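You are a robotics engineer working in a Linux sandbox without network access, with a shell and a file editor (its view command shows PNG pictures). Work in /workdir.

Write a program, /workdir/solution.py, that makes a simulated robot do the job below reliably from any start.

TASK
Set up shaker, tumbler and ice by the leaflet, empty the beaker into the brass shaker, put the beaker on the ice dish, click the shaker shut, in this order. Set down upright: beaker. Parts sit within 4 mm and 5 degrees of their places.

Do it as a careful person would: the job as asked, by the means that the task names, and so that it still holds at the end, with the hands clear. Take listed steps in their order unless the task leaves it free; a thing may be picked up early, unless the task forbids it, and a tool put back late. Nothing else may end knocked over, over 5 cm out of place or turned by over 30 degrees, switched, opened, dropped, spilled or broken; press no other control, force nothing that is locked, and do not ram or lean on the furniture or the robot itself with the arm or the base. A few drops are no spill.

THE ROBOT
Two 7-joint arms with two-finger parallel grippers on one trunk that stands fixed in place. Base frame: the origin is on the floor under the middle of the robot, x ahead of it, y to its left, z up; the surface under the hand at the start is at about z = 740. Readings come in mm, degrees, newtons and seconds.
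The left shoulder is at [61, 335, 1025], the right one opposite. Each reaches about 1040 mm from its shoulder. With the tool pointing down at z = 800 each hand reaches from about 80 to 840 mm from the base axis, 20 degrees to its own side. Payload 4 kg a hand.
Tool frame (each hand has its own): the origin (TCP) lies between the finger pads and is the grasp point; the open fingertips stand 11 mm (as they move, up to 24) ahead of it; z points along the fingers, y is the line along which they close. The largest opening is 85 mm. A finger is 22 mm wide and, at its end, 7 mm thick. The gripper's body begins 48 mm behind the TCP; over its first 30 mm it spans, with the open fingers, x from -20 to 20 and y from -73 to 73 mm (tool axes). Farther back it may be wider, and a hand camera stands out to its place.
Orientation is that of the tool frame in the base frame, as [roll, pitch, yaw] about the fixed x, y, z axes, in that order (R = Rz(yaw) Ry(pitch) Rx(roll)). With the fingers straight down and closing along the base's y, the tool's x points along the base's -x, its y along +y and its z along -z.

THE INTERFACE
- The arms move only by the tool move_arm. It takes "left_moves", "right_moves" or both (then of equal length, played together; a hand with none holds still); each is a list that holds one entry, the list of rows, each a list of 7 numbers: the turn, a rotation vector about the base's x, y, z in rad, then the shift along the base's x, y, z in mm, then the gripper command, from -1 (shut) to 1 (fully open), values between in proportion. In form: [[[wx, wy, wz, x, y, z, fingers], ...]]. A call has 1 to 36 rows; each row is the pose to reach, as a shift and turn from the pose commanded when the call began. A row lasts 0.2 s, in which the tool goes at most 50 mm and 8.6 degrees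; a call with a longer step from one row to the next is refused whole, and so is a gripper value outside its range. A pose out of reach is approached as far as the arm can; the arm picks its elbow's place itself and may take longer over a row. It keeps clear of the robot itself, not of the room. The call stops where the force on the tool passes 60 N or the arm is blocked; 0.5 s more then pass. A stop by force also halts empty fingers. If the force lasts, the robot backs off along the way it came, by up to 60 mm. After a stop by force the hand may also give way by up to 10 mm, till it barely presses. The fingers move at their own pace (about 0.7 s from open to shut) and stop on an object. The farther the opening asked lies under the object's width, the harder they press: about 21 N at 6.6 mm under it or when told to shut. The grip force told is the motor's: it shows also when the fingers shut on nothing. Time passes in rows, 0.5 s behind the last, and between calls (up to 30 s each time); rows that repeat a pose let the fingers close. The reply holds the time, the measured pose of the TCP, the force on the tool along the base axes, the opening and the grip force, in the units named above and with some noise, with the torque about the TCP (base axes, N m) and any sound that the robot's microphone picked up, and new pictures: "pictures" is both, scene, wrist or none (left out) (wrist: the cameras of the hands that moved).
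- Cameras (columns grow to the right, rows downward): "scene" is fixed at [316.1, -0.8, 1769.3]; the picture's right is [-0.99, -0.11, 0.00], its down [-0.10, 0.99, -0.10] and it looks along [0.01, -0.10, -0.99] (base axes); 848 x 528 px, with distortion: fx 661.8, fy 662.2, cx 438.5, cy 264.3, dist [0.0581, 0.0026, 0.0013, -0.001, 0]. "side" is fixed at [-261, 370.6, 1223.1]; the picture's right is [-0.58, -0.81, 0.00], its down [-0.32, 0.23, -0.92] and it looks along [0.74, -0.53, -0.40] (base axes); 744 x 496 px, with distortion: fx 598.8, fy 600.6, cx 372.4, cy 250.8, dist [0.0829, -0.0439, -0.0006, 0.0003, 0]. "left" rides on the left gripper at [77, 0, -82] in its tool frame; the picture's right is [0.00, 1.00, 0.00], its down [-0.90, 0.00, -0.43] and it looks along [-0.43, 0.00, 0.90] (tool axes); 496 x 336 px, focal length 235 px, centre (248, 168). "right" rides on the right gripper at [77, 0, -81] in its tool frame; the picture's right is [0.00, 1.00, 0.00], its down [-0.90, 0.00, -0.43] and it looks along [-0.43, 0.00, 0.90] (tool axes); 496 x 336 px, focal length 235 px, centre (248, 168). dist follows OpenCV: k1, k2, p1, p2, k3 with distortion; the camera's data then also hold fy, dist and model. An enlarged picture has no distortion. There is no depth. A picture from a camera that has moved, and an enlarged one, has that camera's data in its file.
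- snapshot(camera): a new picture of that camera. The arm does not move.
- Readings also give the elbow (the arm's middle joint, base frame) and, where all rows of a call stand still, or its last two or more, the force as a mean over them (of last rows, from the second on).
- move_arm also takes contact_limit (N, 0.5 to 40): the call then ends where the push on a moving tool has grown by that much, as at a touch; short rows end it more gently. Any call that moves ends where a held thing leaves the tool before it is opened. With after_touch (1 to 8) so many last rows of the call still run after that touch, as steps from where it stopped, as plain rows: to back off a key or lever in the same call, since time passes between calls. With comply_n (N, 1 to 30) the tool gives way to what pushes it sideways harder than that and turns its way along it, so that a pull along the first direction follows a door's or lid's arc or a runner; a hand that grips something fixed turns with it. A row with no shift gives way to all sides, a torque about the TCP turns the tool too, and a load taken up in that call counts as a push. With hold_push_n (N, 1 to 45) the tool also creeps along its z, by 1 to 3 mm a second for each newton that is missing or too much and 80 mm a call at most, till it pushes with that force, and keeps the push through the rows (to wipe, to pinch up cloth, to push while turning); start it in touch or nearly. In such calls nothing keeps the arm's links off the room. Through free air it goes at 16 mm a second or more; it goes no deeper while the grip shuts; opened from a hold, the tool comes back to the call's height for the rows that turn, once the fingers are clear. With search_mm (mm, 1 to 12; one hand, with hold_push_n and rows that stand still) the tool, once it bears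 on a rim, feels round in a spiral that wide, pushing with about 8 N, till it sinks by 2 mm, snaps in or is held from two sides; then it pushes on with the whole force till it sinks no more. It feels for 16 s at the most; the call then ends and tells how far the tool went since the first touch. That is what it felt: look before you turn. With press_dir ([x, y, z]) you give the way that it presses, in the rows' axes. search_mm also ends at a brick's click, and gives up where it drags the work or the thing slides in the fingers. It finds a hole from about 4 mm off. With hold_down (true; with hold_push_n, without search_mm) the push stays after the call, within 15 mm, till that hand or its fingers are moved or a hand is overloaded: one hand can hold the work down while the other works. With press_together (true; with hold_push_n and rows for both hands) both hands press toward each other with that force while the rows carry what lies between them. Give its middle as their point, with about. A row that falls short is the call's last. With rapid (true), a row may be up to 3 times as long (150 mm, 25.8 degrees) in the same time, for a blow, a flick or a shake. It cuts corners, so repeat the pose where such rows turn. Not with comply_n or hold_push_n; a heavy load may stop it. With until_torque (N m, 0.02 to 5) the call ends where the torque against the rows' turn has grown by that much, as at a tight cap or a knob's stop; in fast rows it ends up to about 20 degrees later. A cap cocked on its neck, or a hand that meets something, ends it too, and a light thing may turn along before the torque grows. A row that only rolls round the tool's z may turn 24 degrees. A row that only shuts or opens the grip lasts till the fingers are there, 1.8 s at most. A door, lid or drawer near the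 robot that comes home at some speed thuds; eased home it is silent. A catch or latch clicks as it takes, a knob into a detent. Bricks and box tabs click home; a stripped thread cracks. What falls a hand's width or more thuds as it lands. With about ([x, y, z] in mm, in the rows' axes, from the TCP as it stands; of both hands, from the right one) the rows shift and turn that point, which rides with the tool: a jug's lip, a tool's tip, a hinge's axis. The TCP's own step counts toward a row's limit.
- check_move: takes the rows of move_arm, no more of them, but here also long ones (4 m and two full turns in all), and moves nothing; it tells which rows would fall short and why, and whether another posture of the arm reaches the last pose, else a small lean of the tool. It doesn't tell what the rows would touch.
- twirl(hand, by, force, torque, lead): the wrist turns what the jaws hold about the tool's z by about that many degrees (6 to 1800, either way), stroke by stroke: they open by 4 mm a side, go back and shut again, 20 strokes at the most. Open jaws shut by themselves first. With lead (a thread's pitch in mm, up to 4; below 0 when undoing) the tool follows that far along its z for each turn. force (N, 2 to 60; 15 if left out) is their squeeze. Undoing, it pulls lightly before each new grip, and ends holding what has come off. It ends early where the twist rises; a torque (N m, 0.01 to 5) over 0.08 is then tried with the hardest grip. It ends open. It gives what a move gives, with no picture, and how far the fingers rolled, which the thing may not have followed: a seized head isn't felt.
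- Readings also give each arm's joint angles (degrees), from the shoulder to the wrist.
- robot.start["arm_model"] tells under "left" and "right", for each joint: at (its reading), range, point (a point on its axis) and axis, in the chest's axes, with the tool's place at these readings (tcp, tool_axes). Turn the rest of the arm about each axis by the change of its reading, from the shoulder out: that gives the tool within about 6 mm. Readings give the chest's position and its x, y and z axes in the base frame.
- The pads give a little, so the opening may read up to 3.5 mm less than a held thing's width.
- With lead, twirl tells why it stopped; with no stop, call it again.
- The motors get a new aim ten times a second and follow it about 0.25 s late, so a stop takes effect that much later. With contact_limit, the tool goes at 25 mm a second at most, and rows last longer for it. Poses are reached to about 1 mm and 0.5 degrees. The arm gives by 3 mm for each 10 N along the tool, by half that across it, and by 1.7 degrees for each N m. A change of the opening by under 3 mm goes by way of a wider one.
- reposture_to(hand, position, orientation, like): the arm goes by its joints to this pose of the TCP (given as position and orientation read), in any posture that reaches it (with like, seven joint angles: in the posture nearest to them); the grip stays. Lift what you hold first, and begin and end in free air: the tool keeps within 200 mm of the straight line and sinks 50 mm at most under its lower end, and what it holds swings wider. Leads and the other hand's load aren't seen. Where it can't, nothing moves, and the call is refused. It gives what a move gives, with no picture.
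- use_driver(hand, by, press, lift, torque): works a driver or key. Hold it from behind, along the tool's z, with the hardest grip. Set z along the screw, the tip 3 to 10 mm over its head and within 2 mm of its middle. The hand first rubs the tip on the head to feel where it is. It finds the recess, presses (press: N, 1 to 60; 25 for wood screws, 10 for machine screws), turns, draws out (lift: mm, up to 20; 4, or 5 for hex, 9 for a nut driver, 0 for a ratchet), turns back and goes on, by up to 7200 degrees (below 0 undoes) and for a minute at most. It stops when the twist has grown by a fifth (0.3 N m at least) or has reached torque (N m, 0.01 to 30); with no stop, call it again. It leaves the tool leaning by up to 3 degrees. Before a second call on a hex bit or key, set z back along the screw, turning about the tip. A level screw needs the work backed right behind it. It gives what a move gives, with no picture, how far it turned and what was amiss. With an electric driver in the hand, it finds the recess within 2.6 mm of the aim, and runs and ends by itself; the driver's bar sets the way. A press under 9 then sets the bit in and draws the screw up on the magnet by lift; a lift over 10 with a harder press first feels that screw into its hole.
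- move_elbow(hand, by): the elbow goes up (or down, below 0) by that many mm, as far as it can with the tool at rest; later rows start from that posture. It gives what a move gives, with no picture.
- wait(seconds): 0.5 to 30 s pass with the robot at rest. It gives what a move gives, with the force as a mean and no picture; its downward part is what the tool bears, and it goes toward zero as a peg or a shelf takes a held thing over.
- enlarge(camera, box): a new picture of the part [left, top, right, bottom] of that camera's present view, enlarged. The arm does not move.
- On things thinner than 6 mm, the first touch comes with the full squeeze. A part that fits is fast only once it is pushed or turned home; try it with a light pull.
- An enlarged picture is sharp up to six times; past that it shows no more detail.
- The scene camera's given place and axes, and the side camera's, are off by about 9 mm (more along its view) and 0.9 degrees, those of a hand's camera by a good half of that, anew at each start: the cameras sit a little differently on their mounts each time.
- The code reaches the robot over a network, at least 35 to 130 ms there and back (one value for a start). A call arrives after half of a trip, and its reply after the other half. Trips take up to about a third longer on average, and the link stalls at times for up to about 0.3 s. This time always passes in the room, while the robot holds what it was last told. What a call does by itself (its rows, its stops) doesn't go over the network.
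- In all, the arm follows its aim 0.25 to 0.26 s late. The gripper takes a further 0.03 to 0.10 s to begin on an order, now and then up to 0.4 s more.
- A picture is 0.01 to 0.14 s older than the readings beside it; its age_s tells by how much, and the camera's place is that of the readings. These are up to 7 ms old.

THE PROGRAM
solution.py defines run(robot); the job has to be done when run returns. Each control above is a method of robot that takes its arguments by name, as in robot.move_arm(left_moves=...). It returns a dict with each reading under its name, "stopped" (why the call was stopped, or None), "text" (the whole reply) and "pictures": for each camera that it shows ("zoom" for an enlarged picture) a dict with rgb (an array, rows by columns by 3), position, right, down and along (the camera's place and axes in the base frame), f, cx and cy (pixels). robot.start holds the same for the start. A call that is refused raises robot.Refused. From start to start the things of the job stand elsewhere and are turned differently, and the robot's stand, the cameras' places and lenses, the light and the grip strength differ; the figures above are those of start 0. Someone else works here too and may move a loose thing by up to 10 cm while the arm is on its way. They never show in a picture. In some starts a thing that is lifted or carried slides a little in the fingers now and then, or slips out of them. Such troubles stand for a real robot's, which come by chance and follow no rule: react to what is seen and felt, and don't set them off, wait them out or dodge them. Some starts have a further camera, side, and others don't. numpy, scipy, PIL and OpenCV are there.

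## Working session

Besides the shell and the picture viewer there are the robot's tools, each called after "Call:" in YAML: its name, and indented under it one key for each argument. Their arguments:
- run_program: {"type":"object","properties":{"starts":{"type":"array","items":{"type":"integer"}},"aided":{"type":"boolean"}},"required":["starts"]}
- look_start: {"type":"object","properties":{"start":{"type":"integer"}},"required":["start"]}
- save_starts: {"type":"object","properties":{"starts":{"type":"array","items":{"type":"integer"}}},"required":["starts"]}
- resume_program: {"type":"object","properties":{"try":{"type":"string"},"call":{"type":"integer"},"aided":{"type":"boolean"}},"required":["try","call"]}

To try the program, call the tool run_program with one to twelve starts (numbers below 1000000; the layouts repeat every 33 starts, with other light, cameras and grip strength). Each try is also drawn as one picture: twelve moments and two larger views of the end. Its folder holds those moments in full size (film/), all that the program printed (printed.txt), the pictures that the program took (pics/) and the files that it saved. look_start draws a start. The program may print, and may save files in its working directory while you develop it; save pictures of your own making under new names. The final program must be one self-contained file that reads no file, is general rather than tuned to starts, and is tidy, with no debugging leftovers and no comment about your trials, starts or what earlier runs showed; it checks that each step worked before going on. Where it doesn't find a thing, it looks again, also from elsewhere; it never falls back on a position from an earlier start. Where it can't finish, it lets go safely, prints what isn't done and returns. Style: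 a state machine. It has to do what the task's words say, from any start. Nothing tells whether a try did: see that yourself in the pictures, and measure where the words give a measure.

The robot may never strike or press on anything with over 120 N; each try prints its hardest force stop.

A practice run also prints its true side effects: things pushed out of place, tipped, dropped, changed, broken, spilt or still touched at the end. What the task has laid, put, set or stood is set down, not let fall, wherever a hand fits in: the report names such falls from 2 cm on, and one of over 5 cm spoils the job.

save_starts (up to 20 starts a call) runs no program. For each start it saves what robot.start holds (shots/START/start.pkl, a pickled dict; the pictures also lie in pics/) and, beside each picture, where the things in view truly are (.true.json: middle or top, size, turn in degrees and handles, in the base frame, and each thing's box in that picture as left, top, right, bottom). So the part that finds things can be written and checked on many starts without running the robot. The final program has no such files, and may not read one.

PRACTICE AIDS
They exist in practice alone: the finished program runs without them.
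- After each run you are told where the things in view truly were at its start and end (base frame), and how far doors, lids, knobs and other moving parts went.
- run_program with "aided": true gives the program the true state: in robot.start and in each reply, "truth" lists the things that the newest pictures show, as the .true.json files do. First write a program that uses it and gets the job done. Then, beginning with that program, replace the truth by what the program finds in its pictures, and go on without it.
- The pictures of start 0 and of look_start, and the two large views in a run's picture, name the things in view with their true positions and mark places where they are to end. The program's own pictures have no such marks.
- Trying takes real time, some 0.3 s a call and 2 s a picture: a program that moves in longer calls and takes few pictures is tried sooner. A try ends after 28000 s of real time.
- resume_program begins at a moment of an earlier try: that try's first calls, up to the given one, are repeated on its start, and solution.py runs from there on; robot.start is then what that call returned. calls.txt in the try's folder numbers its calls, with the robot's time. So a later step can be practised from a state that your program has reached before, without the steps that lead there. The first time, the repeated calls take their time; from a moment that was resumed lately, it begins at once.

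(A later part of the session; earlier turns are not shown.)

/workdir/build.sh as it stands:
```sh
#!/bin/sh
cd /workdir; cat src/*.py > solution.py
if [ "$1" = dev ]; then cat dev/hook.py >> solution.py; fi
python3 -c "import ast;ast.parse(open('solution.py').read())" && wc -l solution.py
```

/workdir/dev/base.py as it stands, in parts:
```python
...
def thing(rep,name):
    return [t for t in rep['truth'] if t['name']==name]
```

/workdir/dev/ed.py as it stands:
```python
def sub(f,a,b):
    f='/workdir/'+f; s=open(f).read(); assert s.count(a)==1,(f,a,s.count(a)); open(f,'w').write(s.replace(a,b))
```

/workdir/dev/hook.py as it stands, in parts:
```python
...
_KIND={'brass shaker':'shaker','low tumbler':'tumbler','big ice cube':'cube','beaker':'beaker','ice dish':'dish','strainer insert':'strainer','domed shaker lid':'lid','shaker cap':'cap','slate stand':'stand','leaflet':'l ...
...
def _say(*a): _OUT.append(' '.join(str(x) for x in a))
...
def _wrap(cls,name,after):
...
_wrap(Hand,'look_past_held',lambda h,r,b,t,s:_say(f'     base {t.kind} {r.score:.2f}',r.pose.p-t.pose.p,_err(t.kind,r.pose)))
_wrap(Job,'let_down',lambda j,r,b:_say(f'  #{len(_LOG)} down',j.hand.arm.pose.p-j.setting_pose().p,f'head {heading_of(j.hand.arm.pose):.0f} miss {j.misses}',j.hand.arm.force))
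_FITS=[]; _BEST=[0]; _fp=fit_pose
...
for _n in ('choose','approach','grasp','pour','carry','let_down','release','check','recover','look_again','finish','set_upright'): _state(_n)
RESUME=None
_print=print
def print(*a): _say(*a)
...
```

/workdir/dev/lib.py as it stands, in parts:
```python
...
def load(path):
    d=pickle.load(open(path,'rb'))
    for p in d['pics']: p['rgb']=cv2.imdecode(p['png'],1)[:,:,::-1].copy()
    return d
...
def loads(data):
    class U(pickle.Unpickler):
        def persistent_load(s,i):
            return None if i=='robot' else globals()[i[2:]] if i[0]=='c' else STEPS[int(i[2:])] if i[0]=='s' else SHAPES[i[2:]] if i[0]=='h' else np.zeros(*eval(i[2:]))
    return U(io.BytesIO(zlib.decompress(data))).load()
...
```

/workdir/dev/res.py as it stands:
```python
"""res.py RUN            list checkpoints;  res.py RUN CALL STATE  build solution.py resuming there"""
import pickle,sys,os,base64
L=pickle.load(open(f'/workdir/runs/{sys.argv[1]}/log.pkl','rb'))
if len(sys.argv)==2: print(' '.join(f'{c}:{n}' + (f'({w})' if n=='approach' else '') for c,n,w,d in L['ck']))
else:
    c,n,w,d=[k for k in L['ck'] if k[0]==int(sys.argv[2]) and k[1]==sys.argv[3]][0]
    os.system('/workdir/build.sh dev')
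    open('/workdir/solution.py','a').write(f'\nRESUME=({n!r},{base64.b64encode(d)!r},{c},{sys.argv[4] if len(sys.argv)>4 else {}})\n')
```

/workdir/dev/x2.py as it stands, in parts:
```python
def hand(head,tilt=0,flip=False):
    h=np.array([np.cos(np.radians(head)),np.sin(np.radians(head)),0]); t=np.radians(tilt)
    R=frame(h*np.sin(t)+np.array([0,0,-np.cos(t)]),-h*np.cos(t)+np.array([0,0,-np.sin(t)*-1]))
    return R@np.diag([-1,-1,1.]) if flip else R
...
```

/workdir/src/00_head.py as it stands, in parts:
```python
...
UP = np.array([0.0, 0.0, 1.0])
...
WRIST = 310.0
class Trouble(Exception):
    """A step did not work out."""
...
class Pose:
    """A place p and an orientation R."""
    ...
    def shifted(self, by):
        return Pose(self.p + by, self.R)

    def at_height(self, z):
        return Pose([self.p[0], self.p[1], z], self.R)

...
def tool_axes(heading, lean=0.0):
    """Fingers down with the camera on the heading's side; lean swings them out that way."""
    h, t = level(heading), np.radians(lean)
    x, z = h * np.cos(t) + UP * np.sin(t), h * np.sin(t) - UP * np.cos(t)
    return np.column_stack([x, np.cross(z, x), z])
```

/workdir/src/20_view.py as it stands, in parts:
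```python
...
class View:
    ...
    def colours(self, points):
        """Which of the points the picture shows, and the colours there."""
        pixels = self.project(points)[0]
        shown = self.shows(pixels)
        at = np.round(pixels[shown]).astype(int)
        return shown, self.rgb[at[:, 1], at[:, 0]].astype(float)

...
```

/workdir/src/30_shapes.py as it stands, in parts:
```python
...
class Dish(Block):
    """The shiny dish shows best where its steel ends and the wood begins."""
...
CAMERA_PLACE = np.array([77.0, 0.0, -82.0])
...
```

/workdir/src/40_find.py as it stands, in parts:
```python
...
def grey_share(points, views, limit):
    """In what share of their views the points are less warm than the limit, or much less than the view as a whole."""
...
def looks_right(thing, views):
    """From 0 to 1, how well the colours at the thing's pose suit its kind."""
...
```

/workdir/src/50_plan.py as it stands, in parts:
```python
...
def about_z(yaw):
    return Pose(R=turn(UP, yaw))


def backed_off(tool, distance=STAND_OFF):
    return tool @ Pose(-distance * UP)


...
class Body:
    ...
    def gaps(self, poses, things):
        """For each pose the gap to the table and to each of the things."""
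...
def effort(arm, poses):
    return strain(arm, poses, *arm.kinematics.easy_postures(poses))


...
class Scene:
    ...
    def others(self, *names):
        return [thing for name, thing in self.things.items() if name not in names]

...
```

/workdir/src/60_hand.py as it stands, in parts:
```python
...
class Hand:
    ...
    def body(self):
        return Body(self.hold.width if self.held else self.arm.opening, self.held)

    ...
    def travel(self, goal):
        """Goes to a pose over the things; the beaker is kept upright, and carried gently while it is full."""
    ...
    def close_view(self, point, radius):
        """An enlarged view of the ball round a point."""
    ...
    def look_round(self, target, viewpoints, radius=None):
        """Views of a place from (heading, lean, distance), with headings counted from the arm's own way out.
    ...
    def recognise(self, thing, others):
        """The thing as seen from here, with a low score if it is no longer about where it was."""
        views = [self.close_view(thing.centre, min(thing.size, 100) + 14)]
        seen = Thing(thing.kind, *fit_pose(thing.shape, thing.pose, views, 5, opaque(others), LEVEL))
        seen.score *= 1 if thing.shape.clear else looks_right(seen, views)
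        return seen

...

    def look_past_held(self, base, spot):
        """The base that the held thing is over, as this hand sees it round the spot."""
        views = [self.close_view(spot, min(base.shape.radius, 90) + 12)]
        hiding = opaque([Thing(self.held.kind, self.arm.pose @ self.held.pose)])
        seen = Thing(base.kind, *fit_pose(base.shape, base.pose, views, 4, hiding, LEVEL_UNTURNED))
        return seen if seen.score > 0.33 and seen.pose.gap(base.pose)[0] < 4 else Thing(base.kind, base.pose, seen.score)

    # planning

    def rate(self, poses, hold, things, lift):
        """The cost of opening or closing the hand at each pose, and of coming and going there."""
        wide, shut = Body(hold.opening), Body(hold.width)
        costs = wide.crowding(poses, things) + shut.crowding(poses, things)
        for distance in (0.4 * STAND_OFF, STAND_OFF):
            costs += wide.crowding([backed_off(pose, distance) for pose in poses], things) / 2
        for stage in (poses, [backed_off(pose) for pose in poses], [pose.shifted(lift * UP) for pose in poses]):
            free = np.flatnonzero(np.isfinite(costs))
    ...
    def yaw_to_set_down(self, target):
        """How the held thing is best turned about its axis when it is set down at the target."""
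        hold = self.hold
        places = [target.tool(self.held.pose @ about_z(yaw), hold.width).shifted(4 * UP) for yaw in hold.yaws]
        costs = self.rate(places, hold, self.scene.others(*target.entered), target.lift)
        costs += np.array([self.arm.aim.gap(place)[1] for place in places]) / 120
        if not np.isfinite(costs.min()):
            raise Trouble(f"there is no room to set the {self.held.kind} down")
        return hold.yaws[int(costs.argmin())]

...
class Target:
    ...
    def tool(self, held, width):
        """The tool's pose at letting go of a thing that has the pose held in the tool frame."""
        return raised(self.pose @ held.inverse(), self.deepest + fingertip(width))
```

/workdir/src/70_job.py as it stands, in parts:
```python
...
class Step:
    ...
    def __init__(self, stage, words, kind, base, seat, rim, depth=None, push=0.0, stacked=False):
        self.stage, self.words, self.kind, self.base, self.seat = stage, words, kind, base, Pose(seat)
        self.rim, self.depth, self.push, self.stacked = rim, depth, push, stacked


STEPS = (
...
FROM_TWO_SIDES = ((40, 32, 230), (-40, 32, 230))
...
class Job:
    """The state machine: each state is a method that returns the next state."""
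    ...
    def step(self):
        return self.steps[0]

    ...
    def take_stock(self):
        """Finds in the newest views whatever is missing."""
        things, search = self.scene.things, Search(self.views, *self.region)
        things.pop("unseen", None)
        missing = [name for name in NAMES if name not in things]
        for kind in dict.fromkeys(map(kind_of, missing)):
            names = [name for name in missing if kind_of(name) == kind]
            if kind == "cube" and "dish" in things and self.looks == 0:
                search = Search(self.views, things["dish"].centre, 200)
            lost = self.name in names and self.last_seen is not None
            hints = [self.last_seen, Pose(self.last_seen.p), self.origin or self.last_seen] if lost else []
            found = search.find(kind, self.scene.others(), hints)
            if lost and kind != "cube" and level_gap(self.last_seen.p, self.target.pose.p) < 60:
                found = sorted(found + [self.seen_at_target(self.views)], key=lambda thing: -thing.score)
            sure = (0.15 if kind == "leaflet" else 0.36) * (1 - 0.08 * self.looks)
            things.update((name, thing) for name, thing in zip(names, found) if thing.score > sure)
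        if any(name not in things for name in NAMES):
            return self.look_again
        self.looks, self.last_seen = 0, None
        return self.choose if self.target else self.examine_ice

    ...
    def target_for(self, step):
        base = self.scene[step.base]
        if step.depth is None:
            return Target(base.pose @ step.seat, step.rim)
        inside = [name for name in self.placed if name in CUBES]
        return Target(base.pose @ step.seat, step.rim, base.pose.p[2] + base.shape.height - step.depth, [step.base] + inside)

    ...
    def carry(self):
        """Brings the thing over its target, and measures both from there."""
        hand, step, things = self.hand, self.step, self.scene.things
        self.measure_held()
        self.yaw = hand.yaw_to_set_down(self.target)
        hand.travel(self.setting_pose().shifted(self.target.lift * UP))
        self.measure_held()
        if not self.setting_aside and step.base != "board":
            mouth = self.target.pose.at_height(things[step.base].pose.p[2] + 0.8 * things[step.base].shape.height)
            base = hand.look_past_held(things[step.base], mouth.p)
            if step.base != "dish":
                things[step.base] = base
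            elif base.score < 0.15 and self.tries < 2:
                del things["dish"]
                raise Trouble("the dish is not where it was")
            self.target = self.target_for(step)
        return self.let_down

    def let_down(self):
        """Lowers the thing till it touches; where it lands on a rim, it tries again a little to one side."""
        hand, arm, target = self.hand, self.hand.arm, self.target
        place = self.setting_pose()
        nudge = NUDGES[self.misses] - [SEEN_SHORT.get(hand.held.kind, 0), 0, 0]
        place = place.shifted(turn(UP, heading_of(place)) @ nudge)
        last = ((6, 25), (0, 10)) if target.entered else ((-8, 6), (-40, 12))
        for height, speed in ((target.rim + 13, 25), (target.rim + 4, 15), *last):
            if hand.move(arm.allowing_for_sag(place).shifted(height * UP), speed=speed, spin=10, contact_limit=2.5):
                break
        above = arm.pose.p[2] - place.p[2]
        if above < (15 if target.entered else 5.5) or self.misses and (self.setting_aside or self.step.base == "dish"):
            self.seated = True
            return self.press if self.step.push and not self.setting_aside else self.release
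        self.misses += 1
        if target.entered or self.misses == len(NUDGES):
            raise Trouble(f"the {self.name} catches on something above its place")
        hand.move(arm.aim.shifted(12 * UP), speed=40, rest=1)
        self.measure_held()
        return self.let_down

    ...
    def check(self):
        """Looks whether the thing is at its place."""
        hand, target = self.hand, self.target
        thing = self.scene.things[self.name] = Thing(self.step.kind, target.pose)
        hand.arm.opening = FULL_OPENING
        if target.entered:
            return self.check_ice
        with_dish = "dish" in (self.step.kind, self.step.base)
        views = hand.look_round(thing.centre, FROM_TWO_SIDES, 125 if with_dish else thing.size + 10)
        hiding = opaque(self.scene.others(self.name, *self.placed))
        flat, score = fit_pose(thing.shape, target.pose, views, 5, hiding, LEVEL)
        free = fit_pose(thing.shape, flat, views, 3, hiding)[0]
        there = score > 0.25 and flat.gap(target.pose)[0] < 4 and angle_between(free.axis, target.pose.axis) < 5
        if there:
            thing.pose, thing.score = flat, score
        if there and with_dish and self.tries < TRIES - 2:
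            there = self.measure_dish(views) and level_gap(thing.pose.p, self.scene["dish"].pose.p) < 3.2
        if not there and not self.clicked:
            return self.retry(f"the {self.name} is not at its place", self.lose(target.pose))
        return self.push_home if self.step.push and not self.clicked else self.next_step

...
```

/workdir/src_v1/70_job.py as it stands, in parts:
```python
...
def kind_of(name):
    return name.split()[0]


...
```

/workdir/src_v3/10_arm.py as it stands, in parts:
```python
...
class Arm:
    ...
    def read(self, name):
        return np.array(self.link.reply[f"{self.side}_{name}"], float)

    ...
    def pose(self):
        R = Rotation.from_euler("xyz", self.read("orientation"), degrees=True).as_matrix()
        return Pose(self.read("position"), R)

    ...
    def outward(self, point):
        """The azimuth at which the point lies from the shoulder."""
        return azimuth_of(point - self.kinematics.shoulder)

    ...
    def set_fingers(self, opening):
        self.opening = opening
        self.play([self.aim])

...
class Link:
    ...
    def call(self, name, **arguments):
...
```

```bash
cd /workdir && cat > /tmp/e.py <<'E'
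exec(open('dev/ed.py').read())
sub('src/70_job.py','''        if not self.setting_aside and step.base != "board":
            mouth = self.target.pose.at_height(things[step.base].pose.p[2] + 0.8 * things[step.base].shape.height)
            base = hand.look_past_held(things[step.base], mouth.p)
            if step.base != "dish":
                things[step.base] = base
            elif base.score < 0.15 and self.tries < 2:
                del things["dish"]
                raise Trouble("the dish is not where it was")
            self.target = self.target_for(step)
        return self.let_down
''','''        if self.setting_aside or step.base == "board":
            return self.let_down
        base = things[step.base]
        if step.base != "dish":
            mouth = self.target.pose.at_height(base.pose.p[2] + 0.8 * base.shape.height)
            things[step.base] = hand.look_past_held(base, mouth.p)
            self.target = self.target_for(step)
        elif self.tries < 2 and not hand.is_over(base):
            del things["dish"]
            raise Trouble("the dish is not where it was")
        return self.let_down
''')
sub('src/60_hand.py','''    # planning
''','''    def is_over(self, dish):
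        """Whether the dish shows grey through the held beaker and round it."""
        view = self.close_view(dish.centre, 100)
        floor = dish.pose([(x, y, Dish.FLOOR) for x, y in product(range(-80, 81, 8), range(-28, 29, 7))])
        shown = view.colours(floor)[0]
        return not shown.any() or grey_share(floor[shown], [view], 0.14) > 0.17

    # planning
''')
sub('src/60_hand.py','seen.score *= 1 if thing.shape.clear else looks_right(seen, views)','seen.score *= 1 if thing.shape.clear or thing.shape.by_warmth else looks_right(seen, views)')
sub('src/70_job.py','if lost and kind != "cube" and level_gap','if lost and kind not in ("cube", "dish") and level_gap')
sub('src/70_job.py','''        self.rim, self.depth, self.push, self.stacked = rim, depth, push, stacked
''','''        self.rim, self.depth, self.push, self.stacked = rim, depth, push, stacked
        self.with_dish = "dish" in (kind, base)
''')
sub('src/70_job.py','(self.setting_aside or self.step.base == "dish")','(self.setting_aside or self.step.with_dish)')
sub('src/70_job.py','''        with_dish = "dish" in (self.step.kind, self.step.base)
        views = hand.look_round(thing.centre, FROM_TWO_SIDES, 125 if with_dish else thing.size + 10)''','''        views = hand.look_round(thing.centre, FROM_TWO_SIDES, 125 if self.step.with_dish else thing.size + 10)''')
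sub('src/70_job.py','if there and with_dish and','if there and self.step.with_dish and')
sub('src/60_hand.py','''        hold = self.hold
        places = [target.tool(self.held.pose @ about_z(yaw), hold.width).shifted(4 * UP) for yaw in hold.yaws]''','''        hold, slack = self.hold, 10 if self.held.kind == "dish" else 4
        places = [target.tool(self.held.pose @ about_z(yaw), hold.width).shifted(slack * UP) for yaw in hold.yaws]''')
sub('dev/hook.py',"_wrap(Job,'let_down'","_wrap(Hand,'is_over',lambda h,r,b,t:_say('     over dish',r))\n_wrap(Job,'let_down'")
sub('dev/hook.py',"RESUME=None\n","""def _stage(j):
    h=j.hand; arm=h.arm; lean,height,dx,dy=j.stage
    h.travel(Pose(j.origin.p+[dx,dy,height],tool_axes(arm.outward(j.origin.p),lean))); arm.set_fingers(85); arm.set_fingers(0)
    _say('staged',[(t['name'],t['centre'],t['tilt']) for t in (arm.link.call('snapshot',camera='scene').get('truth') or []) if _KIND.get(t['name'])==kind_of(j.name)])
    raise Trouble('staged drop')
Job.staged=_stage
RESUME=None
""")
sub('dev/res.py',"RESUME=({n!r},","RESUME=({(sys.argv[5] if len(sys.argv)>5 else n)!r},")
E
python3 /tmp/e.py && python3 dev/res.py 036_start133 | tr ' ' '\n' | grep -E "approach|carry|let_down" | tr '\n' ' '; cat src/10_arm.py | sed -n 60,189p
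```

```text
91:approach(shaker) 102:carry 107:let_down 122:approach(tumbler) 129:carry 134:let_down 145:approach(cube 152:carry 157:let_down 169:approach(cube 176:carry 181:let_down 191:approach(cube 198:carry 203:let_down 221:approach(beaker) 241:carry 246:let_down 261:approach(strainer) 268:carry 273:let_down 284:approach(lid) 291:carry 296:let_down 301:let_down 314:approach(cap) 321:carry 326:let_down         least = np.full(len(paths), np.inf)
        p0, R0 = self.forward(q)[:2]
        for k in range(len(paths[0])):
            p1, R1 = np.array([a[k].p for a in paths]), np.array([a[k].R for a in paths])
            twist = Rotation.from_matrix(R1 @ R0.transpose(0, 2, 1)).as_rotvec()
            far = max(np.linalg.norm(p1 - p0, axis=1).max() / 80, np.linalg.norm(twist, axis=1).max() / 0.3)
            steps = int(far) + 1
            for part in np.arange(1, steps + 1) / steps:
                R = Rotation.from_rotvec(part * twist).as_matrix() @ R0
                q, miss = self.solve(q, p0 + part * (p1 - p0), R, 4)
                least = np.minimum(least, self.margin(q, miss))
            p0, R0 = p1, R1
        return q, least

    def easy_postures(self, poses):
        """For each pose the posture with the elbow up and the joints unwound, and its margin."""
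        p, R = np.array([a.p for a in poses]), np.array([a.R for a in poses])
        q = np.tile(self.EASY, (len(poses), 1))
        out = p - WRIST * R[:, :, 2] - self.shoulder
        q[:, 0] = np.clip(np.degrees(np.arctan2(out[:, 1], out[:, 0])), -110, 110) * self.axes[0, 2]
        q, miss = self.solve(q, p, R, 30)
        return q, self.margin(q, miss)


class Arm:
    """Moves one arm through poses given in the base frame."""

    def __init__(self, link, side):
        self.link, self.side = link, side
        self.sign = 1 if side == "left" else -1
        start = link.robot.start
        self.kinematics = Kinematics(start["arm_model"][side], np.array(start["chest position"], float))
        self.aim = self.pose
        self.opening = FULL_OPENING

    def read(self, name):
        return np.array(self.link.reply[f"{self.side}_{name}"], float)

    @property
    def pose(self):
        R = Rotation.from_euler("xyz", self.read("orientation"), degrees=True).as_matrix()
        return Pose(self.read("position"), R)

    @property
    def joints(self):
        return self.read("joint angles")

    @property
    def width(self):
        return float(self.read("grip_width"))

    @property
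    def force(self):
        return self.read("wrist_force")

    def outward(self, point):
        """The azimuth at which the point lies from the shoulder."""
        return azimuth_of(point - self.kinematics.shoulder)

    def allowing_for_sag(self, pose):
        """What to aim at so that the tool gets to the pose, going by how it misses its present aim."""
        return Pose(pose.p + self.aim.p - self.pose.p, self.aim.R @ self.pose.R.T @ pose.R)

    def rows(self, poses):
        fingers = float(np.clip(2 * self.opening / FULL_OPENING - 1, -1, 1))
        rows = [[*map(float, rotvec(a.R @ self.aim.R.T)), *map(float, a.p - self.aim.p), fingers] for a in poses]
        return {f"{self.side}_moves": [rows]}

    def reaches(self, poses):
        """Whether the robot itself finds all these poses in reach, one after the other."""
        return "every row is in reach" in self.link.call("check_move", **self.rows(poses))["text"]

    def play(self, poses, **options):
        """One call with a row for each pose; tells why it stopped, if it did."""
        stopped = self.link.call("move_arm", **self.rows(poses), **options)["stopped"]
        distance, angle = self.pose.gap(poses[-1])
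        if distance > (20 if "contact_limit" in options else 8) or angle > 4:
            stopped = stopped or "the arm fell short"
        self.aim = self.pose if stopped else poses[-1]
        return stopped

    def move(self, *way, speed=220.0, spin=40.0, gently=False, rest=0, **options):
        """Goes along straight lines through the poses; gently, it eases in and out."""
        corners = [self.aim, *way]
        gaps = np.array([a.gap(b) for a, b in zip(corners, corners[1:])])
        times = np.concatenate([[0], np.cumsum(np.maximum(gaps[:, 0] / speed, gaps[:, 1] / spin) + 1e-6)])
        count = int(np.ceil(times[-1] / 0.2)) + (3 if gently else 0)
        pace = np.ones(count)
        if gently:
            pace = np.minimum(1, np.minimum(np.arange(1, count + 1), np.arange(count, 0, -1)) / 4)
        poses = []
        for t in times[-1] * np.cumsum(pace) / pace.sum():
            k = min(np.searchsorted(times, t), len(way)) - 1
            poses.append(corners[k].towards(corners[k + 1], min(1, (t - times[k]) / (times[k + 1] - times[k]))))
        poses += [way[-1]] * rest
        for first in range(0, len(poses), 36):
            stopped = self.play(poses[first:first + 36], **options)
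            if stopped:
                return stopped
        return None

    def set_fingers(self, opening):
        self.opening = opening
        self.play([self.aim])

    def reposture(self, pose, like):
        angles = Rotation.from_matrix(pose.R).as_euler("xyz", degrees=True)
        try:
            self.link.call("reposture_to", hand=self.side, position=pose.p.tolist(),
                           orientation=angles.tolist(), like=[float(a) for a in like])
        except self.link.robot.Refused:
            return False
        self.aim = self.pose
        return self.pose.gap(pose)[0] < 10


class Link:
    """Calls the robot, keeps its newest readings and counts the clicks it hears."""

    def __init__(self, robot):
        self.robot, self.reply, self.clicks = robot, robot.start, 0

    def call(self, name, **arguments):
        reply = getattr(self.robot, name)(**arguments)
        self.reply = {**self.reply, **reply}
        sounds = [line for line in reply.get("text", "").splitlines() if "heard" in line]
        self.clicks += any("snap" in line or "click" in line for line in sounds)
        return reply
```

```bash
cd /workdir && python3 dev/res.py 036_start133 291 carry "{'stage':(88,105,30,-60)}" staged
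```

```text
2331 solution.py
```

Call:
resume_program:
  try: "036_start133"
  call: 291
  aided: true

```text
start 133: the program ran to its end; ended at 519 s after 84 calls; force stops 0; side effects: none; picture: runs/037_start133/film.png
truly, at the start (base frame, mm): brass shaker middle [664.0, 113.0, 799.0], turned -101.0 degrees; low tumbler middle [621.0, -96.0, 786.0], turned -165.0 degrees; big ice cube middle [455.0, 220.0, 772.0], turned -3.0 degrees; big ice cube middle [455.0, 158.0, 772.0], turned 4.0 degrees; big ice cube middle [455.0, 96.0, 772.0], turned -1.0 degrees; beaker middle [599.0, 294.0, 796.0], turned 134.0 degrees; ice dish middle [455.0, 158.0, 754.0], turned -90.0 degrees; strainer insert middle [586.0, -433.0, 759.0], turned 119.0 degrees; domed shaker lid middle [402.0, -278.0, 777.0], turned 138.0 degrees; shaker cap middle [417.0, -406.0, 757.0], turned -117.0 degrees; slate stand middle [518.0, -70.0, 760.0], turned -90.0 degrees; shaker board middle [518.0, -70.0, 745.0], turned -90.0 degrees
truly, at the end (base frame, mm): brass shaker middle [518.0, -22.0, 817.0], turned -132.0 degrees; low tumbler middle [519.0, -123.0, 794.0], turned 154.0 degrees; big ice cube middle [518.0, -23.0, 817.0], turned 1.0 degrees; big ice cube middle [518.0, -124.0, 784.0], turned -5.0 degrees; big ice cube middle [518.0, -22.0, 780.0], turned 0.0 degrees; beaker middle [454.0, 158.0, 810.0], turned 119.0 degrees; ice dish middle [455.0, 158.0, 754.0], turned -90.0 degrees; strainer insert middle [518.0, -21.0, 882.0], turned 119.0 degrees; domed shaker lid middle [518.0, -22.0, 896.0], turned 125.0 degrees; shaker cap middle [518.0, -22.0, 919.0], turned -118.0 degrees
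Trouble: there is no clear way
The job is done. real 164 mem 204
```

```bash
cd /workdir && cut -c1-260 runs/037_start133/log.txt | head -60
```

```text
   reposture right
Trouble: there is no clear way
  #295 held 0.60 w39.9 prior err[-1.1 -0.8  0.5] t0/1 fit err[-1.5 -0.9  0.9] t0/1
  #298 held 0.62 w39.9 prior err[-1.3 -0.5  0.8] t0/1 fit err[-1.1 -1.   0.5] t0/1
  #301 down [0.6 0.2 1.1] head 15 miss 0 [-0.5 -0.6  1.2]
   reposture right
[436s #323] stock stand 1.00 [516. -69. 760.] t0 | leaflet 0.52 [ 781. -154.  806.] t0 | cap 0.68 [ 415. -406.  758.] t15 | lid 0.66 [ 431. -279.  779.] t0
[436s #323] choose lid right grip [ 0.  0. 62.] head 15 lean 0
  #326 hover 0.61 moved [-0.1 -0.4  0. ] err[-1.4 -0.6  0. ] t0/0
  #331 held 0.64 w39.8 prior err[-1.8 -0.5 -0.5] t0/0 fit err[-1.5 -1.  -1.3] t0/0
  #334 held 0.60 w39.8 prior err[-2.  -1.3 -0.9] t0/0 fit err[-1.7 -1.4 -0.2] t1/0
     base shaker 0.49 [0.5 0.6 0. ] err[-1.1  0.  -0.5] t0/0
  #338 down [ 0.6 -0.2  1.7] head 15 miss 0 [-1.2  0.2  0. ]
   #339 stopped in row 15 (right hand): TOUCH's line, as far along as  ['heard: snap'] [518.4 -20.7 929.7] [-0.9 -0.4  0.9] 39.8
[477s #348]  check 0.58 off [ 0.8 -0.3  0. ] err[-1.3 -1.3 -0.2] t0/0 free 0.60 err[-1.3 -1.4  0.8] t0/0
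Done: the lid clicked on
[477s #348] choose cap right grip [ 0.  0. 32.] head 60 lean 15
  #351 hover 0.75 moved [ 0.4 -0.5  0. ] err[-1.3 -1.   1.3] t15/15
  #356 held 0.76 w47.2 prior err[-1.  -1.7  0.9] t15/15 fit err[-0.8 -1.1 -0.7] t15/15
  #359 held 0.72 w47.2 prior err[-1.2 -1.1 -0.6] t0/1 fit err[-1.1 -0.8  0. ] t0/1
     base lid 0.59 [ 0.1 -0.5  0. ] err[-1.2 -1.8 -0.2] t0/0
  #363 down [0.6 0.4 2.5] head 60 miss 0 [-0.6  1.2 -0.2]
   #364 stopped in row 12 (right hand): TOUCH's line, as far along as  ['heard: snap'] [517.  -23.5 939.6] [-1.4  0.1  0.9] 47.2
[515s #373]  check 0.63 off [ 0.3  0.5 -0. ] err[-0.9 -0.3 -0.3] t0/0 free 0.64 err[-0.8 -0.1 -0.9] t1/0
Done: the cap clicked on
The job is done.
```

```bash
cd /workdir && cat > /tmp/e.py <<'E'
exec(open('dev/ed.py').read())
sub('dev/hook.py',"    h.travel(Pose(j.origin.p+[dx,dy,height],tool_axes(arm.outward(j.origin.p),lean))); arm.set_fingers(85)","""    P=[Pose(j.origin.p+[dx,dy,height],tool_axes(a,lean)) for a in range(0,360,15)]
    c=effort(arm,P)+np.where(h.body.gaps(P,j.scene.others()).min(1)>23,0,np.inf); _say('stage cost',c.min())
    h.travel(P[int(c.argmin())]); arm.set_fingers(85)""")
E
python3 /tmp/e.py; python3 dev/res.py 036_start133 291 carry "{'stage':(88,115,60,-60)}" staged
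```

```text
2333 solution.py
```

Call:
resume_program:
  try: "036_start133"
  call: 291
  aided: true

```text
start 133: the program ran to its end; ended at 538 s after 91 calls; force stops 0; side effects: pressed on panel door with the arm or base; picture: runs/038_start133/film.png
truly, at the start (base frame, mm): brass shaker middle [664.0, 113.0, 799.0], turned -101.0 degrees; low tumbler middle [621.0, -96.0, 786.0], turned -165.0 degrees; big ice cube middle [455.0, 220.0, 772.0], turned -3.0 degrees; big ice cube middle [455.0, 158.0, 772.0], turned 4.0 degrees; big ice cube middle [455.0, 96.0, 772.0], turned -1.0 degrees; beaker middle [599.0, 294.0, 796.0], turned 134.0 degrees; ice dish middle [455.0, 158.0, 754.0], turned -90.0 degrees; strainer insert middle [586.0, -433.0, 759.0], turned 119.0 degrees; domed shaker lid middle [402.0, -278.0, 777.0], turned 138.0 degrees; shaker cap middle [417.0, -406.0, 757.0], turned -117.0 degrees; slate stand middle [518.0, -70.0, 760.0], turned -90.0 degrees; shaker board middle [518.0, -70.0, 745.0], turned -90.0 degrees
truly, at the end (base frame, mm): brass shaker middle [518.0, -21.0, 817.0], turned -132.0 degrees; low tumbler middle [519.0, -123.0, 794.0], turned 154.0 degrees; big ice cube middle [518.0, -124.0, 784.0], turned -5.0 degrees; beaker middle [454.0, 158.0, 810.0], turned 119.0 degrees; ice dish middle [455.0, 158.0, 754.0], turned -90.0 degrees; strainer insert middle [518.0, -21.0, 882.0], turned 120.0 degrees; domed shaker lid middle [518.0, -21.0, 896.0], turned 140.0 degrees; shaker cap middle [518.0, -21.0, 919.0], turned -111.0 degrees
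Trouble: stopped in row 11 (right hand): the arm was blocked (upper ar
The job is done. real 202 mem 205
```

```bash
cd /workdir && cut -c1-260 runs/038_start133/log.txt | head -60
```

```text
stage cost 1.499205090187867
   #293 stopped in row 11 (right hand): the arm was blocked (upper arm on something outside); the  [] [ 430.7 -308.9  862.2] [-0.7  0.5 -1.4] 39.9
Trouble: stopped in row 11 (right hand): the arm was blocked (upper arm on something outside); the commanded pose is now the measured one
  #295 held 0.63 w39.9 prior err[-0.  -1.6  0.2] t52/52 fit err[-0.3 -0.7 -0.3] t51/52
   reposture right
  #300 held 0.69 w39.9 prior err[-0.8  0.5  0.1] t0/1 fit err[-0.4 -0.1  2.2] t1/1
  #303 down [-0.9 -0.1  2.6] head 31 miss 0 [ 0.2 -0.4 -0.3]
[437s #323] stock stand 1.00 [516. -69. 760.] t0 | leaflet 0.52 [ 781. -154.  806.] t0 | cap 0.68 [ 415. -406.  758.] t15 | lid 0.71 [ 428. -280.  779.] t0
[437s #323] choose lid right grip [ 0.  0. 62.] head 16 lean 0
   reposture right
  #328 hover 0.61 moved [-0.1 -0.3  0. ] err[-1.7 -1.1  0. ] t0/0
  #333 held 0.65 w40.2 prior err[-1.8 -0.6  0.3] t0/0 fit err[-1.3 -0.7  2. ] t1/0
  #336 held 0.63 w40.2 prior err[-1.3 -0.6  1.3] t0/1 fit err[-1.  -0.6  0.8] t0/1
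     base shaker 0.48 [0.5 0.6 0. ] err[-1.   0.  -0.5] t0/0
  #340 down [-0.3  0.2  3.3] head 15 miss 0 [ 0.  -0.6 -0.2]
   #341 stopped in row 16 (right hand): TOUCH's line, as far along as  ['heard: snap'] [516.2 -21.5 931. ] [ 0.4 -1.1  1.5] 40.2
[489s #350]  check 0.59 off [ 0.3 -0.3  0. ] err[-0.7 -1.3 -0.2] t0/0 free 0.61 err[-0.9 -1.5  0.7] t0/0
Done: the lid clicked on
[489s #350] choose cap right grip [ 0.  0. 32.] head 60 lean 15
  #353 hover 0.74 moved [ 0.4 -0.2  0. ] err[-1.3 -0.7  1.3] t15/15
  #358 held 0.74 w46.8 prior err[-0.9 -1.1  0.8] t15/15 fit err[-1.1 -1.  -0.2] t15/15
  #361 held 0.72 w46.8 prior err[-1.3 -1.   0.1] t0/1 fit err[-1.2 -1.   0.3] t0/1
     base lid 0.58 [-0.  -0.4  0. ] err[-0.8 -1.7 -0.2] t0/0
  #367 held 0.70 w46.8 prior err[-0.7 -1.2  0.4] t0/0 fit err[-1.  -1.   0.1] t0/0
  #367 down [-0.1  1.7 27.5] head 60 miss 1 [-1.5 -0.9 -0.1]
  #370 down [1.  2.1 2. ] head 60 miss 1 [-0.6 -1.2  1.1]
   #371  ['heard: snap'] [518.8 -20.  930.8] [-1.3 -1.  11.8] 45.8
[534s #380]  check 0.66 off [ 0.6  0.5 -0. ] err[-1.2 -1.2 -0.3] t0/0 free 0.67 err[-1.1 -1.  -0.5] t1/0
Done: the cap clicked on
The job is done.
```

```bash
cd /workdir && cat > dev/u14.py <<'E'
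from lib import *
L=pickle.load(open('/workdir/runs/038_start133/log.pkl','rb'))['log']
for i in range(291,298):
    n,k,r=L[i]
    if isinstance(r,dict) and 'right_elbow' in r: print(i+1,n,r['right_position'],r['right_orientation'],r['right_elbow'],r['right_joint angles'],r.get('stopped'))
E
python3 dev/u14.py; ls runs/038_start133/film; grep -l "blocked" runs/*/log.txt; sed -n 1,58p src/10_arm.py
```

```text
293 move_arm [430.7, -308.9, 862.2] [177.5, -51.5, 61.9] [95.0, -726.1, 1158.7] [-83.4, 72.2, -77.6, 131.3, 52.9, 21.3, 40.2] stopped in row 11 (right hand): the arm was blocked (upper arm on something outside); the commanded pose is now the measured one
294 move_arm [431.5, -310.6, 900.1] [177.4, -51.4, 62.0] [80.6, -719.4, 1176.5] [-85.2, 69.8, -85.1, 130.1, 47.3, 26.4, 39.8] None
296 move_arm [397.6, -587.9, 1045.4] [179.9, -0.3, 60.1] [85.9, -621.6, 1325.3] [-82.8, 45.0, -91.5, 85.6, 44.9, 93.9, 54.9] None
297 reposture_to [476.4, -272.6, 1045.0] [180.0, 0.0, 30.7] [178.0, -326.2, 1429.2] [4.6, 16.0, -4.1, 87.8, 1.1, 76.2, 22.0] None
00_398s.png
01_420s.png
02_420s.png
03_450s.png
04_450s.png
05_475s.png
06_475s.png
07_500s.png
08_500s.png
09_527s.png
10_527s.png
11_538s.png
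runs/038_start133/log.txt
# ---------------------------------------------------------------- the arms

class Kinematics:
    """One arm's joints, worked out for many postures at once."""

    EASY = np.array([0.0, 15.0, 0.0, 85.0, 0.0, 80.0, 0.0])

    def __init__(self, model, chest):
        self.at = np.array(model["at"], float)
        self.low, self.high = np.array(model["range"], float).T
        self.points = np.array(model["point"], float) + chest
        self.axes = unit(model["axis"])
        self.tcp = np.array(model["tcp"], float) + chest
        self.tool = np.array(model["tool_axes"], float).T
        self.cross = np.array([np.cross(np.eye(3), a) for a in self.axes])
        self.shoulder = self.points[1]

    def forward(self, q):
        """Tool places, tool axes, joint points and joint axes."""
        d = np.radians(q - self.at)
        R, t = np.tile(np.eye(3), (len(q), 1, 1)), np.zeros((len(q), 3))
        points, axes = [], []
        for i, K in enumerate(self.cross):
            points.append(R @ self.points[i] + t)
            axes.append(R @ self.axes[i])
            s, c = np.sin(d[:, i, None, None]), np.cos(d[:, i, None, None])
            R = R @ (np.eye(3) + s * K + (1 - c) * (K @ K))
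            t = points[-1] - R @ self.points[i]
        return R @ self.tcp + t, R @ self.tool, np.stack(points, 1), np.stack(axes, 1)

    def solve(self, q, p, R, rounds):
        """Postures near q for the tool poses (p, R), and by how much they miss."""
        middle, half = (self.high + self.low) / 2, (self.high - self.low) / 2
        for k in range(rounds + 1):
            tcp, tool, points, axes = self.forward(q)
            twist = Rotation.from_matrix(R @ tool.transpose(0, 2, 1)).as_rotvec()
            error = np.hstack([(p - tcp) / 300, twist])
            if k == rounds:
                return q, 300 * np.linalg.norm(error, axis=1)
            lever = np.cross(axes, tcp[:, None] - points) / 300
            J = np.concatenate([lever, axes], 2).transpose(0, 2, 1)
            Jt = J.transpose(0, 2, 1)
            pull = -0.4 * ((q - middle) / half) ** 5
            pull[:, :3] += np.cross(axes[:, :3], points[:, 3:4] - points[:, :3])[:, :, 2] / 3000
            rest = error - (J @ pull[:, :, None])[:, :, 0]
            step = pull + (Jt @ np.linalg.solve(J @ Jt + 4e-4 * np.eye(6), rest[:, :, None]))[:, :, 0]
            step /= np.maximum(1, np.abs(step).max(1, keepdims=True) / 0.35)
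            q = np.clip(q + np.degrees(step), self.low, self.high)

    def margin(self, q, miss):
        """Degrees left to the nearest joint's end; below zero where the pose is missed."""
        room = np.minimum(q - self.low, self.high - q)
        room[:, 3] = np.minimum(q[:, 3] - 14, 2 * (self.high[3] - q[:, 3]))
        room[:, 5] = np.minimum(room[:, 5], np.abs(q[:, 5]) + 3)
        return np.where(miss < 6, room.min(1), -miss)

    def follow(self, q, paths):
        """Runs along equally long lists of poses; gives last postures and least margins."""
```

View /workdir/runs/038_start133/film.png

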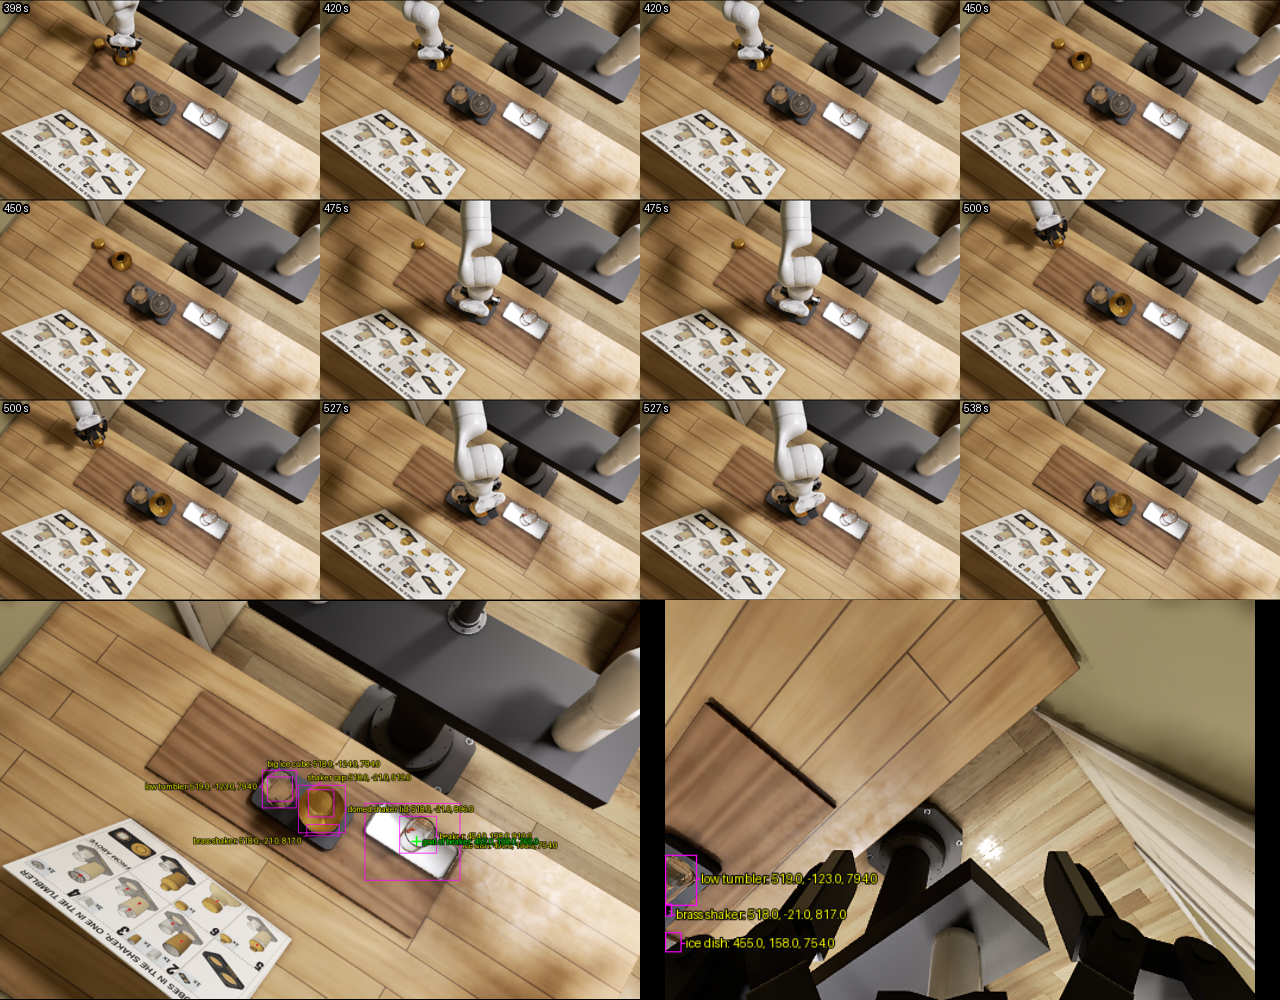

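```bash
cd /workdir && cat > dev/u15.py <<'E'
from lib import *
import sys
for name in sys.argv[1:]:
    try: L=pickle.load(open(f'/workdir/runs/{name}/log.pkl','rb')); j=loads(L['ck'][0][3])
    except Exception as e: continue
    st=j.scene['stand'].pose; o=[]
    for side,sg in (('right',-1),('left',1)):
        R=[(i,r) for i,(n,k,r) in enumerate(L['log']) if isinstance(r,dict) and side+'_elbow' in r]
        el=np.array([r[side+'_elbow'] for i,r in R]); P=[Pose(r[side+'_position'],Rotation.from_euler('xyz',r[side+'_orientation'],degrees=True).as_matrix()) for i,r in R]
        wr=np.array([backed_off(p,WRIST).p for p in P]); cam=np.array([p(CAMERA_PLACE) for p in P]); tc=np.array([p.p for p in P])
        o.append(' '.join(f'{n} {(sg*(a[:,1]-st.p[1])).max():.0f}#{R[(sg*a[:,1]).argmax()][0]+1}' for n,a in (('el',el),('wr',wr),('cam',cam),('tcp',tc)))+f' elx {el[:,0].min():.0f}')
    print(name,st.p[:2].round(),round(st.yaw),' | '.join(o))
E
python3 dev/u15.py $(ls runs | grep -E '^03[1-8]|^028|^027') 2>&1 | cut -c1-190
```

```text
027_start66 [ 368. -120.] 90 el 510#119 wr 499#52 cam 551#52 tcp 500#52 elx -105 | el 756#236 wr 737#319 cam 788#319 tcp 736#319 elx 1
027_start69 [469. -71.] 90 el 391#314 wr 547#46 cam 597#46 tcp 545#46 elx -33 | el 722#255 wr 689#123 cam 741#123 tcp 689#123 elx 56
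027_start71 [418. -70.] 90 el 517#28 wr 547#46 cam 598#46 tcp 546#46 elx -26 | el 807#243 wr 684#123 cam 736#123 tcp 684#123 elx 27
027_start82 [ 518. -121.] 90 el 462#173 wr 496#416 cam 547#416 tcp 496#416 elx -52 | el 572#90 wr 737#3 cam 789#93 tcp 737#28 elx 91
027_start88 [418.  29.] 90 el 522#27 wr 646#406 cam 696#406 tcp 644#284 elx 4 | el 618#289 wr 721#286 cam 634#136 tcp 662#215 elx -24
027_start91 [ 469. -120.] 90 el 567#293 wr 554#293 cam 550#374 tcp 498#374 elx 12 | el 703#251 wr 738#93 cam 789#261 tcp 737#93 elx 54
027_start95 [ 418. -171.] 90 el 372#275 wr 447#46 cam 498#46 tcp 447#46 elx -84 | el 753#233 wr 789#280 cam 840#280 tcp 788#280 elx 42
027_start98 [ 518. -120.] 90 el 358#28 wr 497#46 cam 548#46 tcp 496#122 elx 31 | el 619#261 wr 738#264 cam 789#264 tcp 737#264 elx 86
028_start102 [467. -70.] 90 el 397#367 wr 566#367 cam 597#448 tcp 546#448 elx -66 | el 724#278 wr 686#335 cam 737#335 tcp 685#335 elx 9
028_start104 [418. -70.] 90 el 524#28 wr 550#352 cam 599#352 tcp 546#92 elx -35 | el 729#272 wr 688#122 cam 739#122 tcp 687#275 elx 15
028_start124 [ 468. -121.] 90 el 492#264 wr 497#46 cam 549#46 tcp 498#46 elx 24 | el 691#249 wr 738#93 cam 789#259 tcp 737#3 elx 50
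028_start128 [ 418. -170.] 90 el 383#289 wr 447#348 cam 498#46 tcp 446#46 elx -23 | el 753#231 wr 790#130 cam 841#130 tcp 789#130 elx 40
028_start129 [619. -20.] 90 el 449#372 wr 597#166 cam 648#166 tcp 597#166 elx 101 | el 708#274 wr 637#3 cam 689#120 tcp 637#120 elx 48
028_start82 [ 518. -121.] 90 el 618#290 wr 578#290 cam 547#229 tcp 494#229 elx -49 | el 677#266 wr 738#93 cam 789#269 tcp 738#269 elx 71
028_start98 [ 518. -120.] 90 el 488#326 wr 499#426 cam 550#426 tcp 497#426 elx 23 | el 620#139 wr 736#3 cam 788#285 tcp 737#285 elx 87
028_start99 [ 369. -119.] 90 el 483#128 wr 538#153 cam 550#352 tcp 540#153 elx -87 | el 697#262 wr 736#379 cam 787#300 tcp 736#101 elx 4
031_start108 [418. -70.] 90 el 531#28 wr 547#221 cam 598#221 tcp 547#390 elx -116 | el 724#310 wr 687#313 cam 737#313 tcp 685#5 elx 20
031_start113 [467. -20.] 90 el 503#250 wr 597#151 cam 649#151 tcp 597#151 elx 21 | el 689#87 wr 638#122 cam 688#122 tcp 636#122 elx 37
031_start114 [517. -69.] 90 el 442#121 wr 547#343 cam 600#343 tcp 549#343 elx 11 | el 704#227 wr 736#225 cam 737#263 tcp 685#263 elx 62
031_start117 [419. -69.] 90 el 517#28 wr 548#171 cam 599#340 tcp 547#340 elx -33 | el 722#260 wr 685#122 cam 736#122 tcp 684#122 elx 20
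031_start118 [469. -69.] 90 el 450#121 wr 548#171 cam 599#171 tcp 547#171 elx -79 | el 706#253 wr 683#16 cam 735#317 tcp 684#295 elx 38
031_start119 [ 519. -170.] 90 el 418#269 wr 450#339 cam 499#339 tcp 447#339 elx 70 | el 814#228 wr 787#3 cam 839#120 tcp 787#196 elx 51
031_start120 [468. -70.] 90 el 347#392 wr 549#46 cam 600#171 tcp 549#171 elx -57 | el 650#238 wr 690#429 cam 741#429 tcp 689#429 elx 13
032_start138 [518. -71.] 90 el 561#280 wr 548#157 cam 598#157 tcp 546#157 elx 20 | el 738#237 wr 688#203 cam 738#203 tcp 686#3 elx 58
032_start139 [469. -20.] 90 el 541#115 wr 598#387 cam 649#387 tcp 597#387 elx 33 | el 693#221 wr 631#224 cam 681#94 tcp 630#94 elx 37
032_start140 [417. -20.] 90 el 534#200 wr 598#327 cam 651#48 tcp 599#48 elx -114 | el 715#318 wr 726#325 cam 682#112 tcp 725#325 elx -4
032_start144 [ 419. -169.] 90 el 422#379 wr 448#46 cam 499#46 tcp 448#382 elx -98 | el 682#172 wr 786#172 cam 837#108 tcp 786#108 elx 51
032_start149 [ 467. -119.] 90 el 438#119 wr 574#428 cam 549#315 tcp 497#315 elx -29 | el 786#319 wr 752#345 cam 787#383 tcp 735#28 elx 60
032_start154 [419.  31.] 90 el 577#364 wr 647#158 cam 700#158 tcp 648#158 elx -3 | el 669#249 wr 721#247 cam 638#2 tcp 604#88 elx -19
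032_start155 [ 469. -120.] 90 el 390#490 wr 498#588 cam 548#464 tcp 497#510 elx -52 | el 746#614 wr 738#334 cam 788#334 tcp 736#334 elx -28
033_start156 [468. -71.] 90 el 456#119 wr 548#46 cam 598#46 tcp 546#46 elx -60 | el 732#251 wr 688#3 cam 740#93 tcp 689#93 elx -28
033_start158 [367.  31.] 90 el 485#288 wr 650#123 cam 699#123 tcp 646#123 elx -44 | el 647#250 wr 640#88 cam 637#96 tcp 640#88 elx -67
033_start159 [519. -70.] 90 el 605#289 wr 604#289 cam 599#48 tcp 547#48 elx 18 | el 650#258 wr 690#129 cam 741#129 tcp 689#129 elx 58
033_start160 [468. -69.] 90 el 458#131 wr 546#181 cam 596#205 tcp 545#205 elx -48 | el 700#275 wr 686#3 cam 738#5 tcp 686#3 elx 36
033_start163 [367. -20.] 90 el 429#27 wr 598#45 cam 648#45 tcp 596#45 elx -45 | el 711#236 wr 714#236 cam 688#27 tcp 637#27 elx -58
033_start188 [ 468. -118.] 90 el 512#357 wr 500#224 cam 550#224 tcp 498#224 elx -52 | el 747#258 wr 737#120 cam 788#120 tcp 736#120 elx 56
033_start221 [ 469. -119.] 90 el 313#156 wr 498#46 cam 550#46 tcp 499#46 elx 11 | el 787#309 wr 737#3 cam 787#3 tcp 735#120 elx -15
034_start159 [519. -71.] 90 el 619#385 wr 547#495 cam 598#495 tcp 546#495 elx 69 | el 498#353 wr 690#365 cam 741#365 tcp 689#353 elx 134
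035_start159 [519. -71.] 90 el 578#371 wr 547#464 cam 597#464 tcp 546#464 elx 48 | el 498#353 wr 690#359 cam 741#359 tcp 689#439 elx 134
036_start133 [517. -71.] 90 el 531#316 wr 549#341 cam 598#341 tcp 546#341 elx 25 | el 691#227 wr 708#225 cam 738#261 tcp 686#261 elx 55
036_start134 [368. -70.] 90 el 523#318 wr 547#74 cam 598#50 tcp 546#151 elx -84 | el 699#286 wr 687#122 cam 737#122 tcp 684#122 elx -51
036_start136 [517. -69.] 90 el 459#260 wr 548#45 cam 600#45 tcp 548#45 elx 29 | el 588#1 wr 679#33 cam 730#33 tcp 678#7 elx 83
036_start142 [518. -71.] 90 el 443#124 wr 548#341 cam 597#46 tcp 546#46 elx 40 | el 648#256 wr 688#3 cam 739#3 tcp 687#3 elx 59
036_start182 [ 467. -120.] 90 el 436#119 wr 498#441 cam 549#225 tcp 497#225 elx 26 | el 756#329 wr 738#341 cam 789#341 tcp 736#3 elx 15
036_start254 [ 468. -119.] 90 el 317#144 wr 498#238 cam 549#238 tcp 498#66 elx -64 | el 777#320 wr 734#5 cam 786#431 tcp 735#431 elx -43
036_start287 [ 468. -120.] 90 el 314#146 wr 499#367 cam 550#367 tcp 498#367 elx -80 | el 744#279 wr 737#3 cam 788#392 tcp 736#392 elx -14
037_start133 [516. -69.] 90 el 419#354 wr 549#375 cam 598#375 tcp 546#375 elx -12 | el 498#292 wr 685#316 cam 736#316 tcp 684#316 elx 129
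038_start133 [516. -69.] 90 el 657#293 wr 548#382 cam 600#382 tcp 548#382 elx -22 | el 500#293 wr 688#293 cam 738#293 tcp 686#293 elx 132
```

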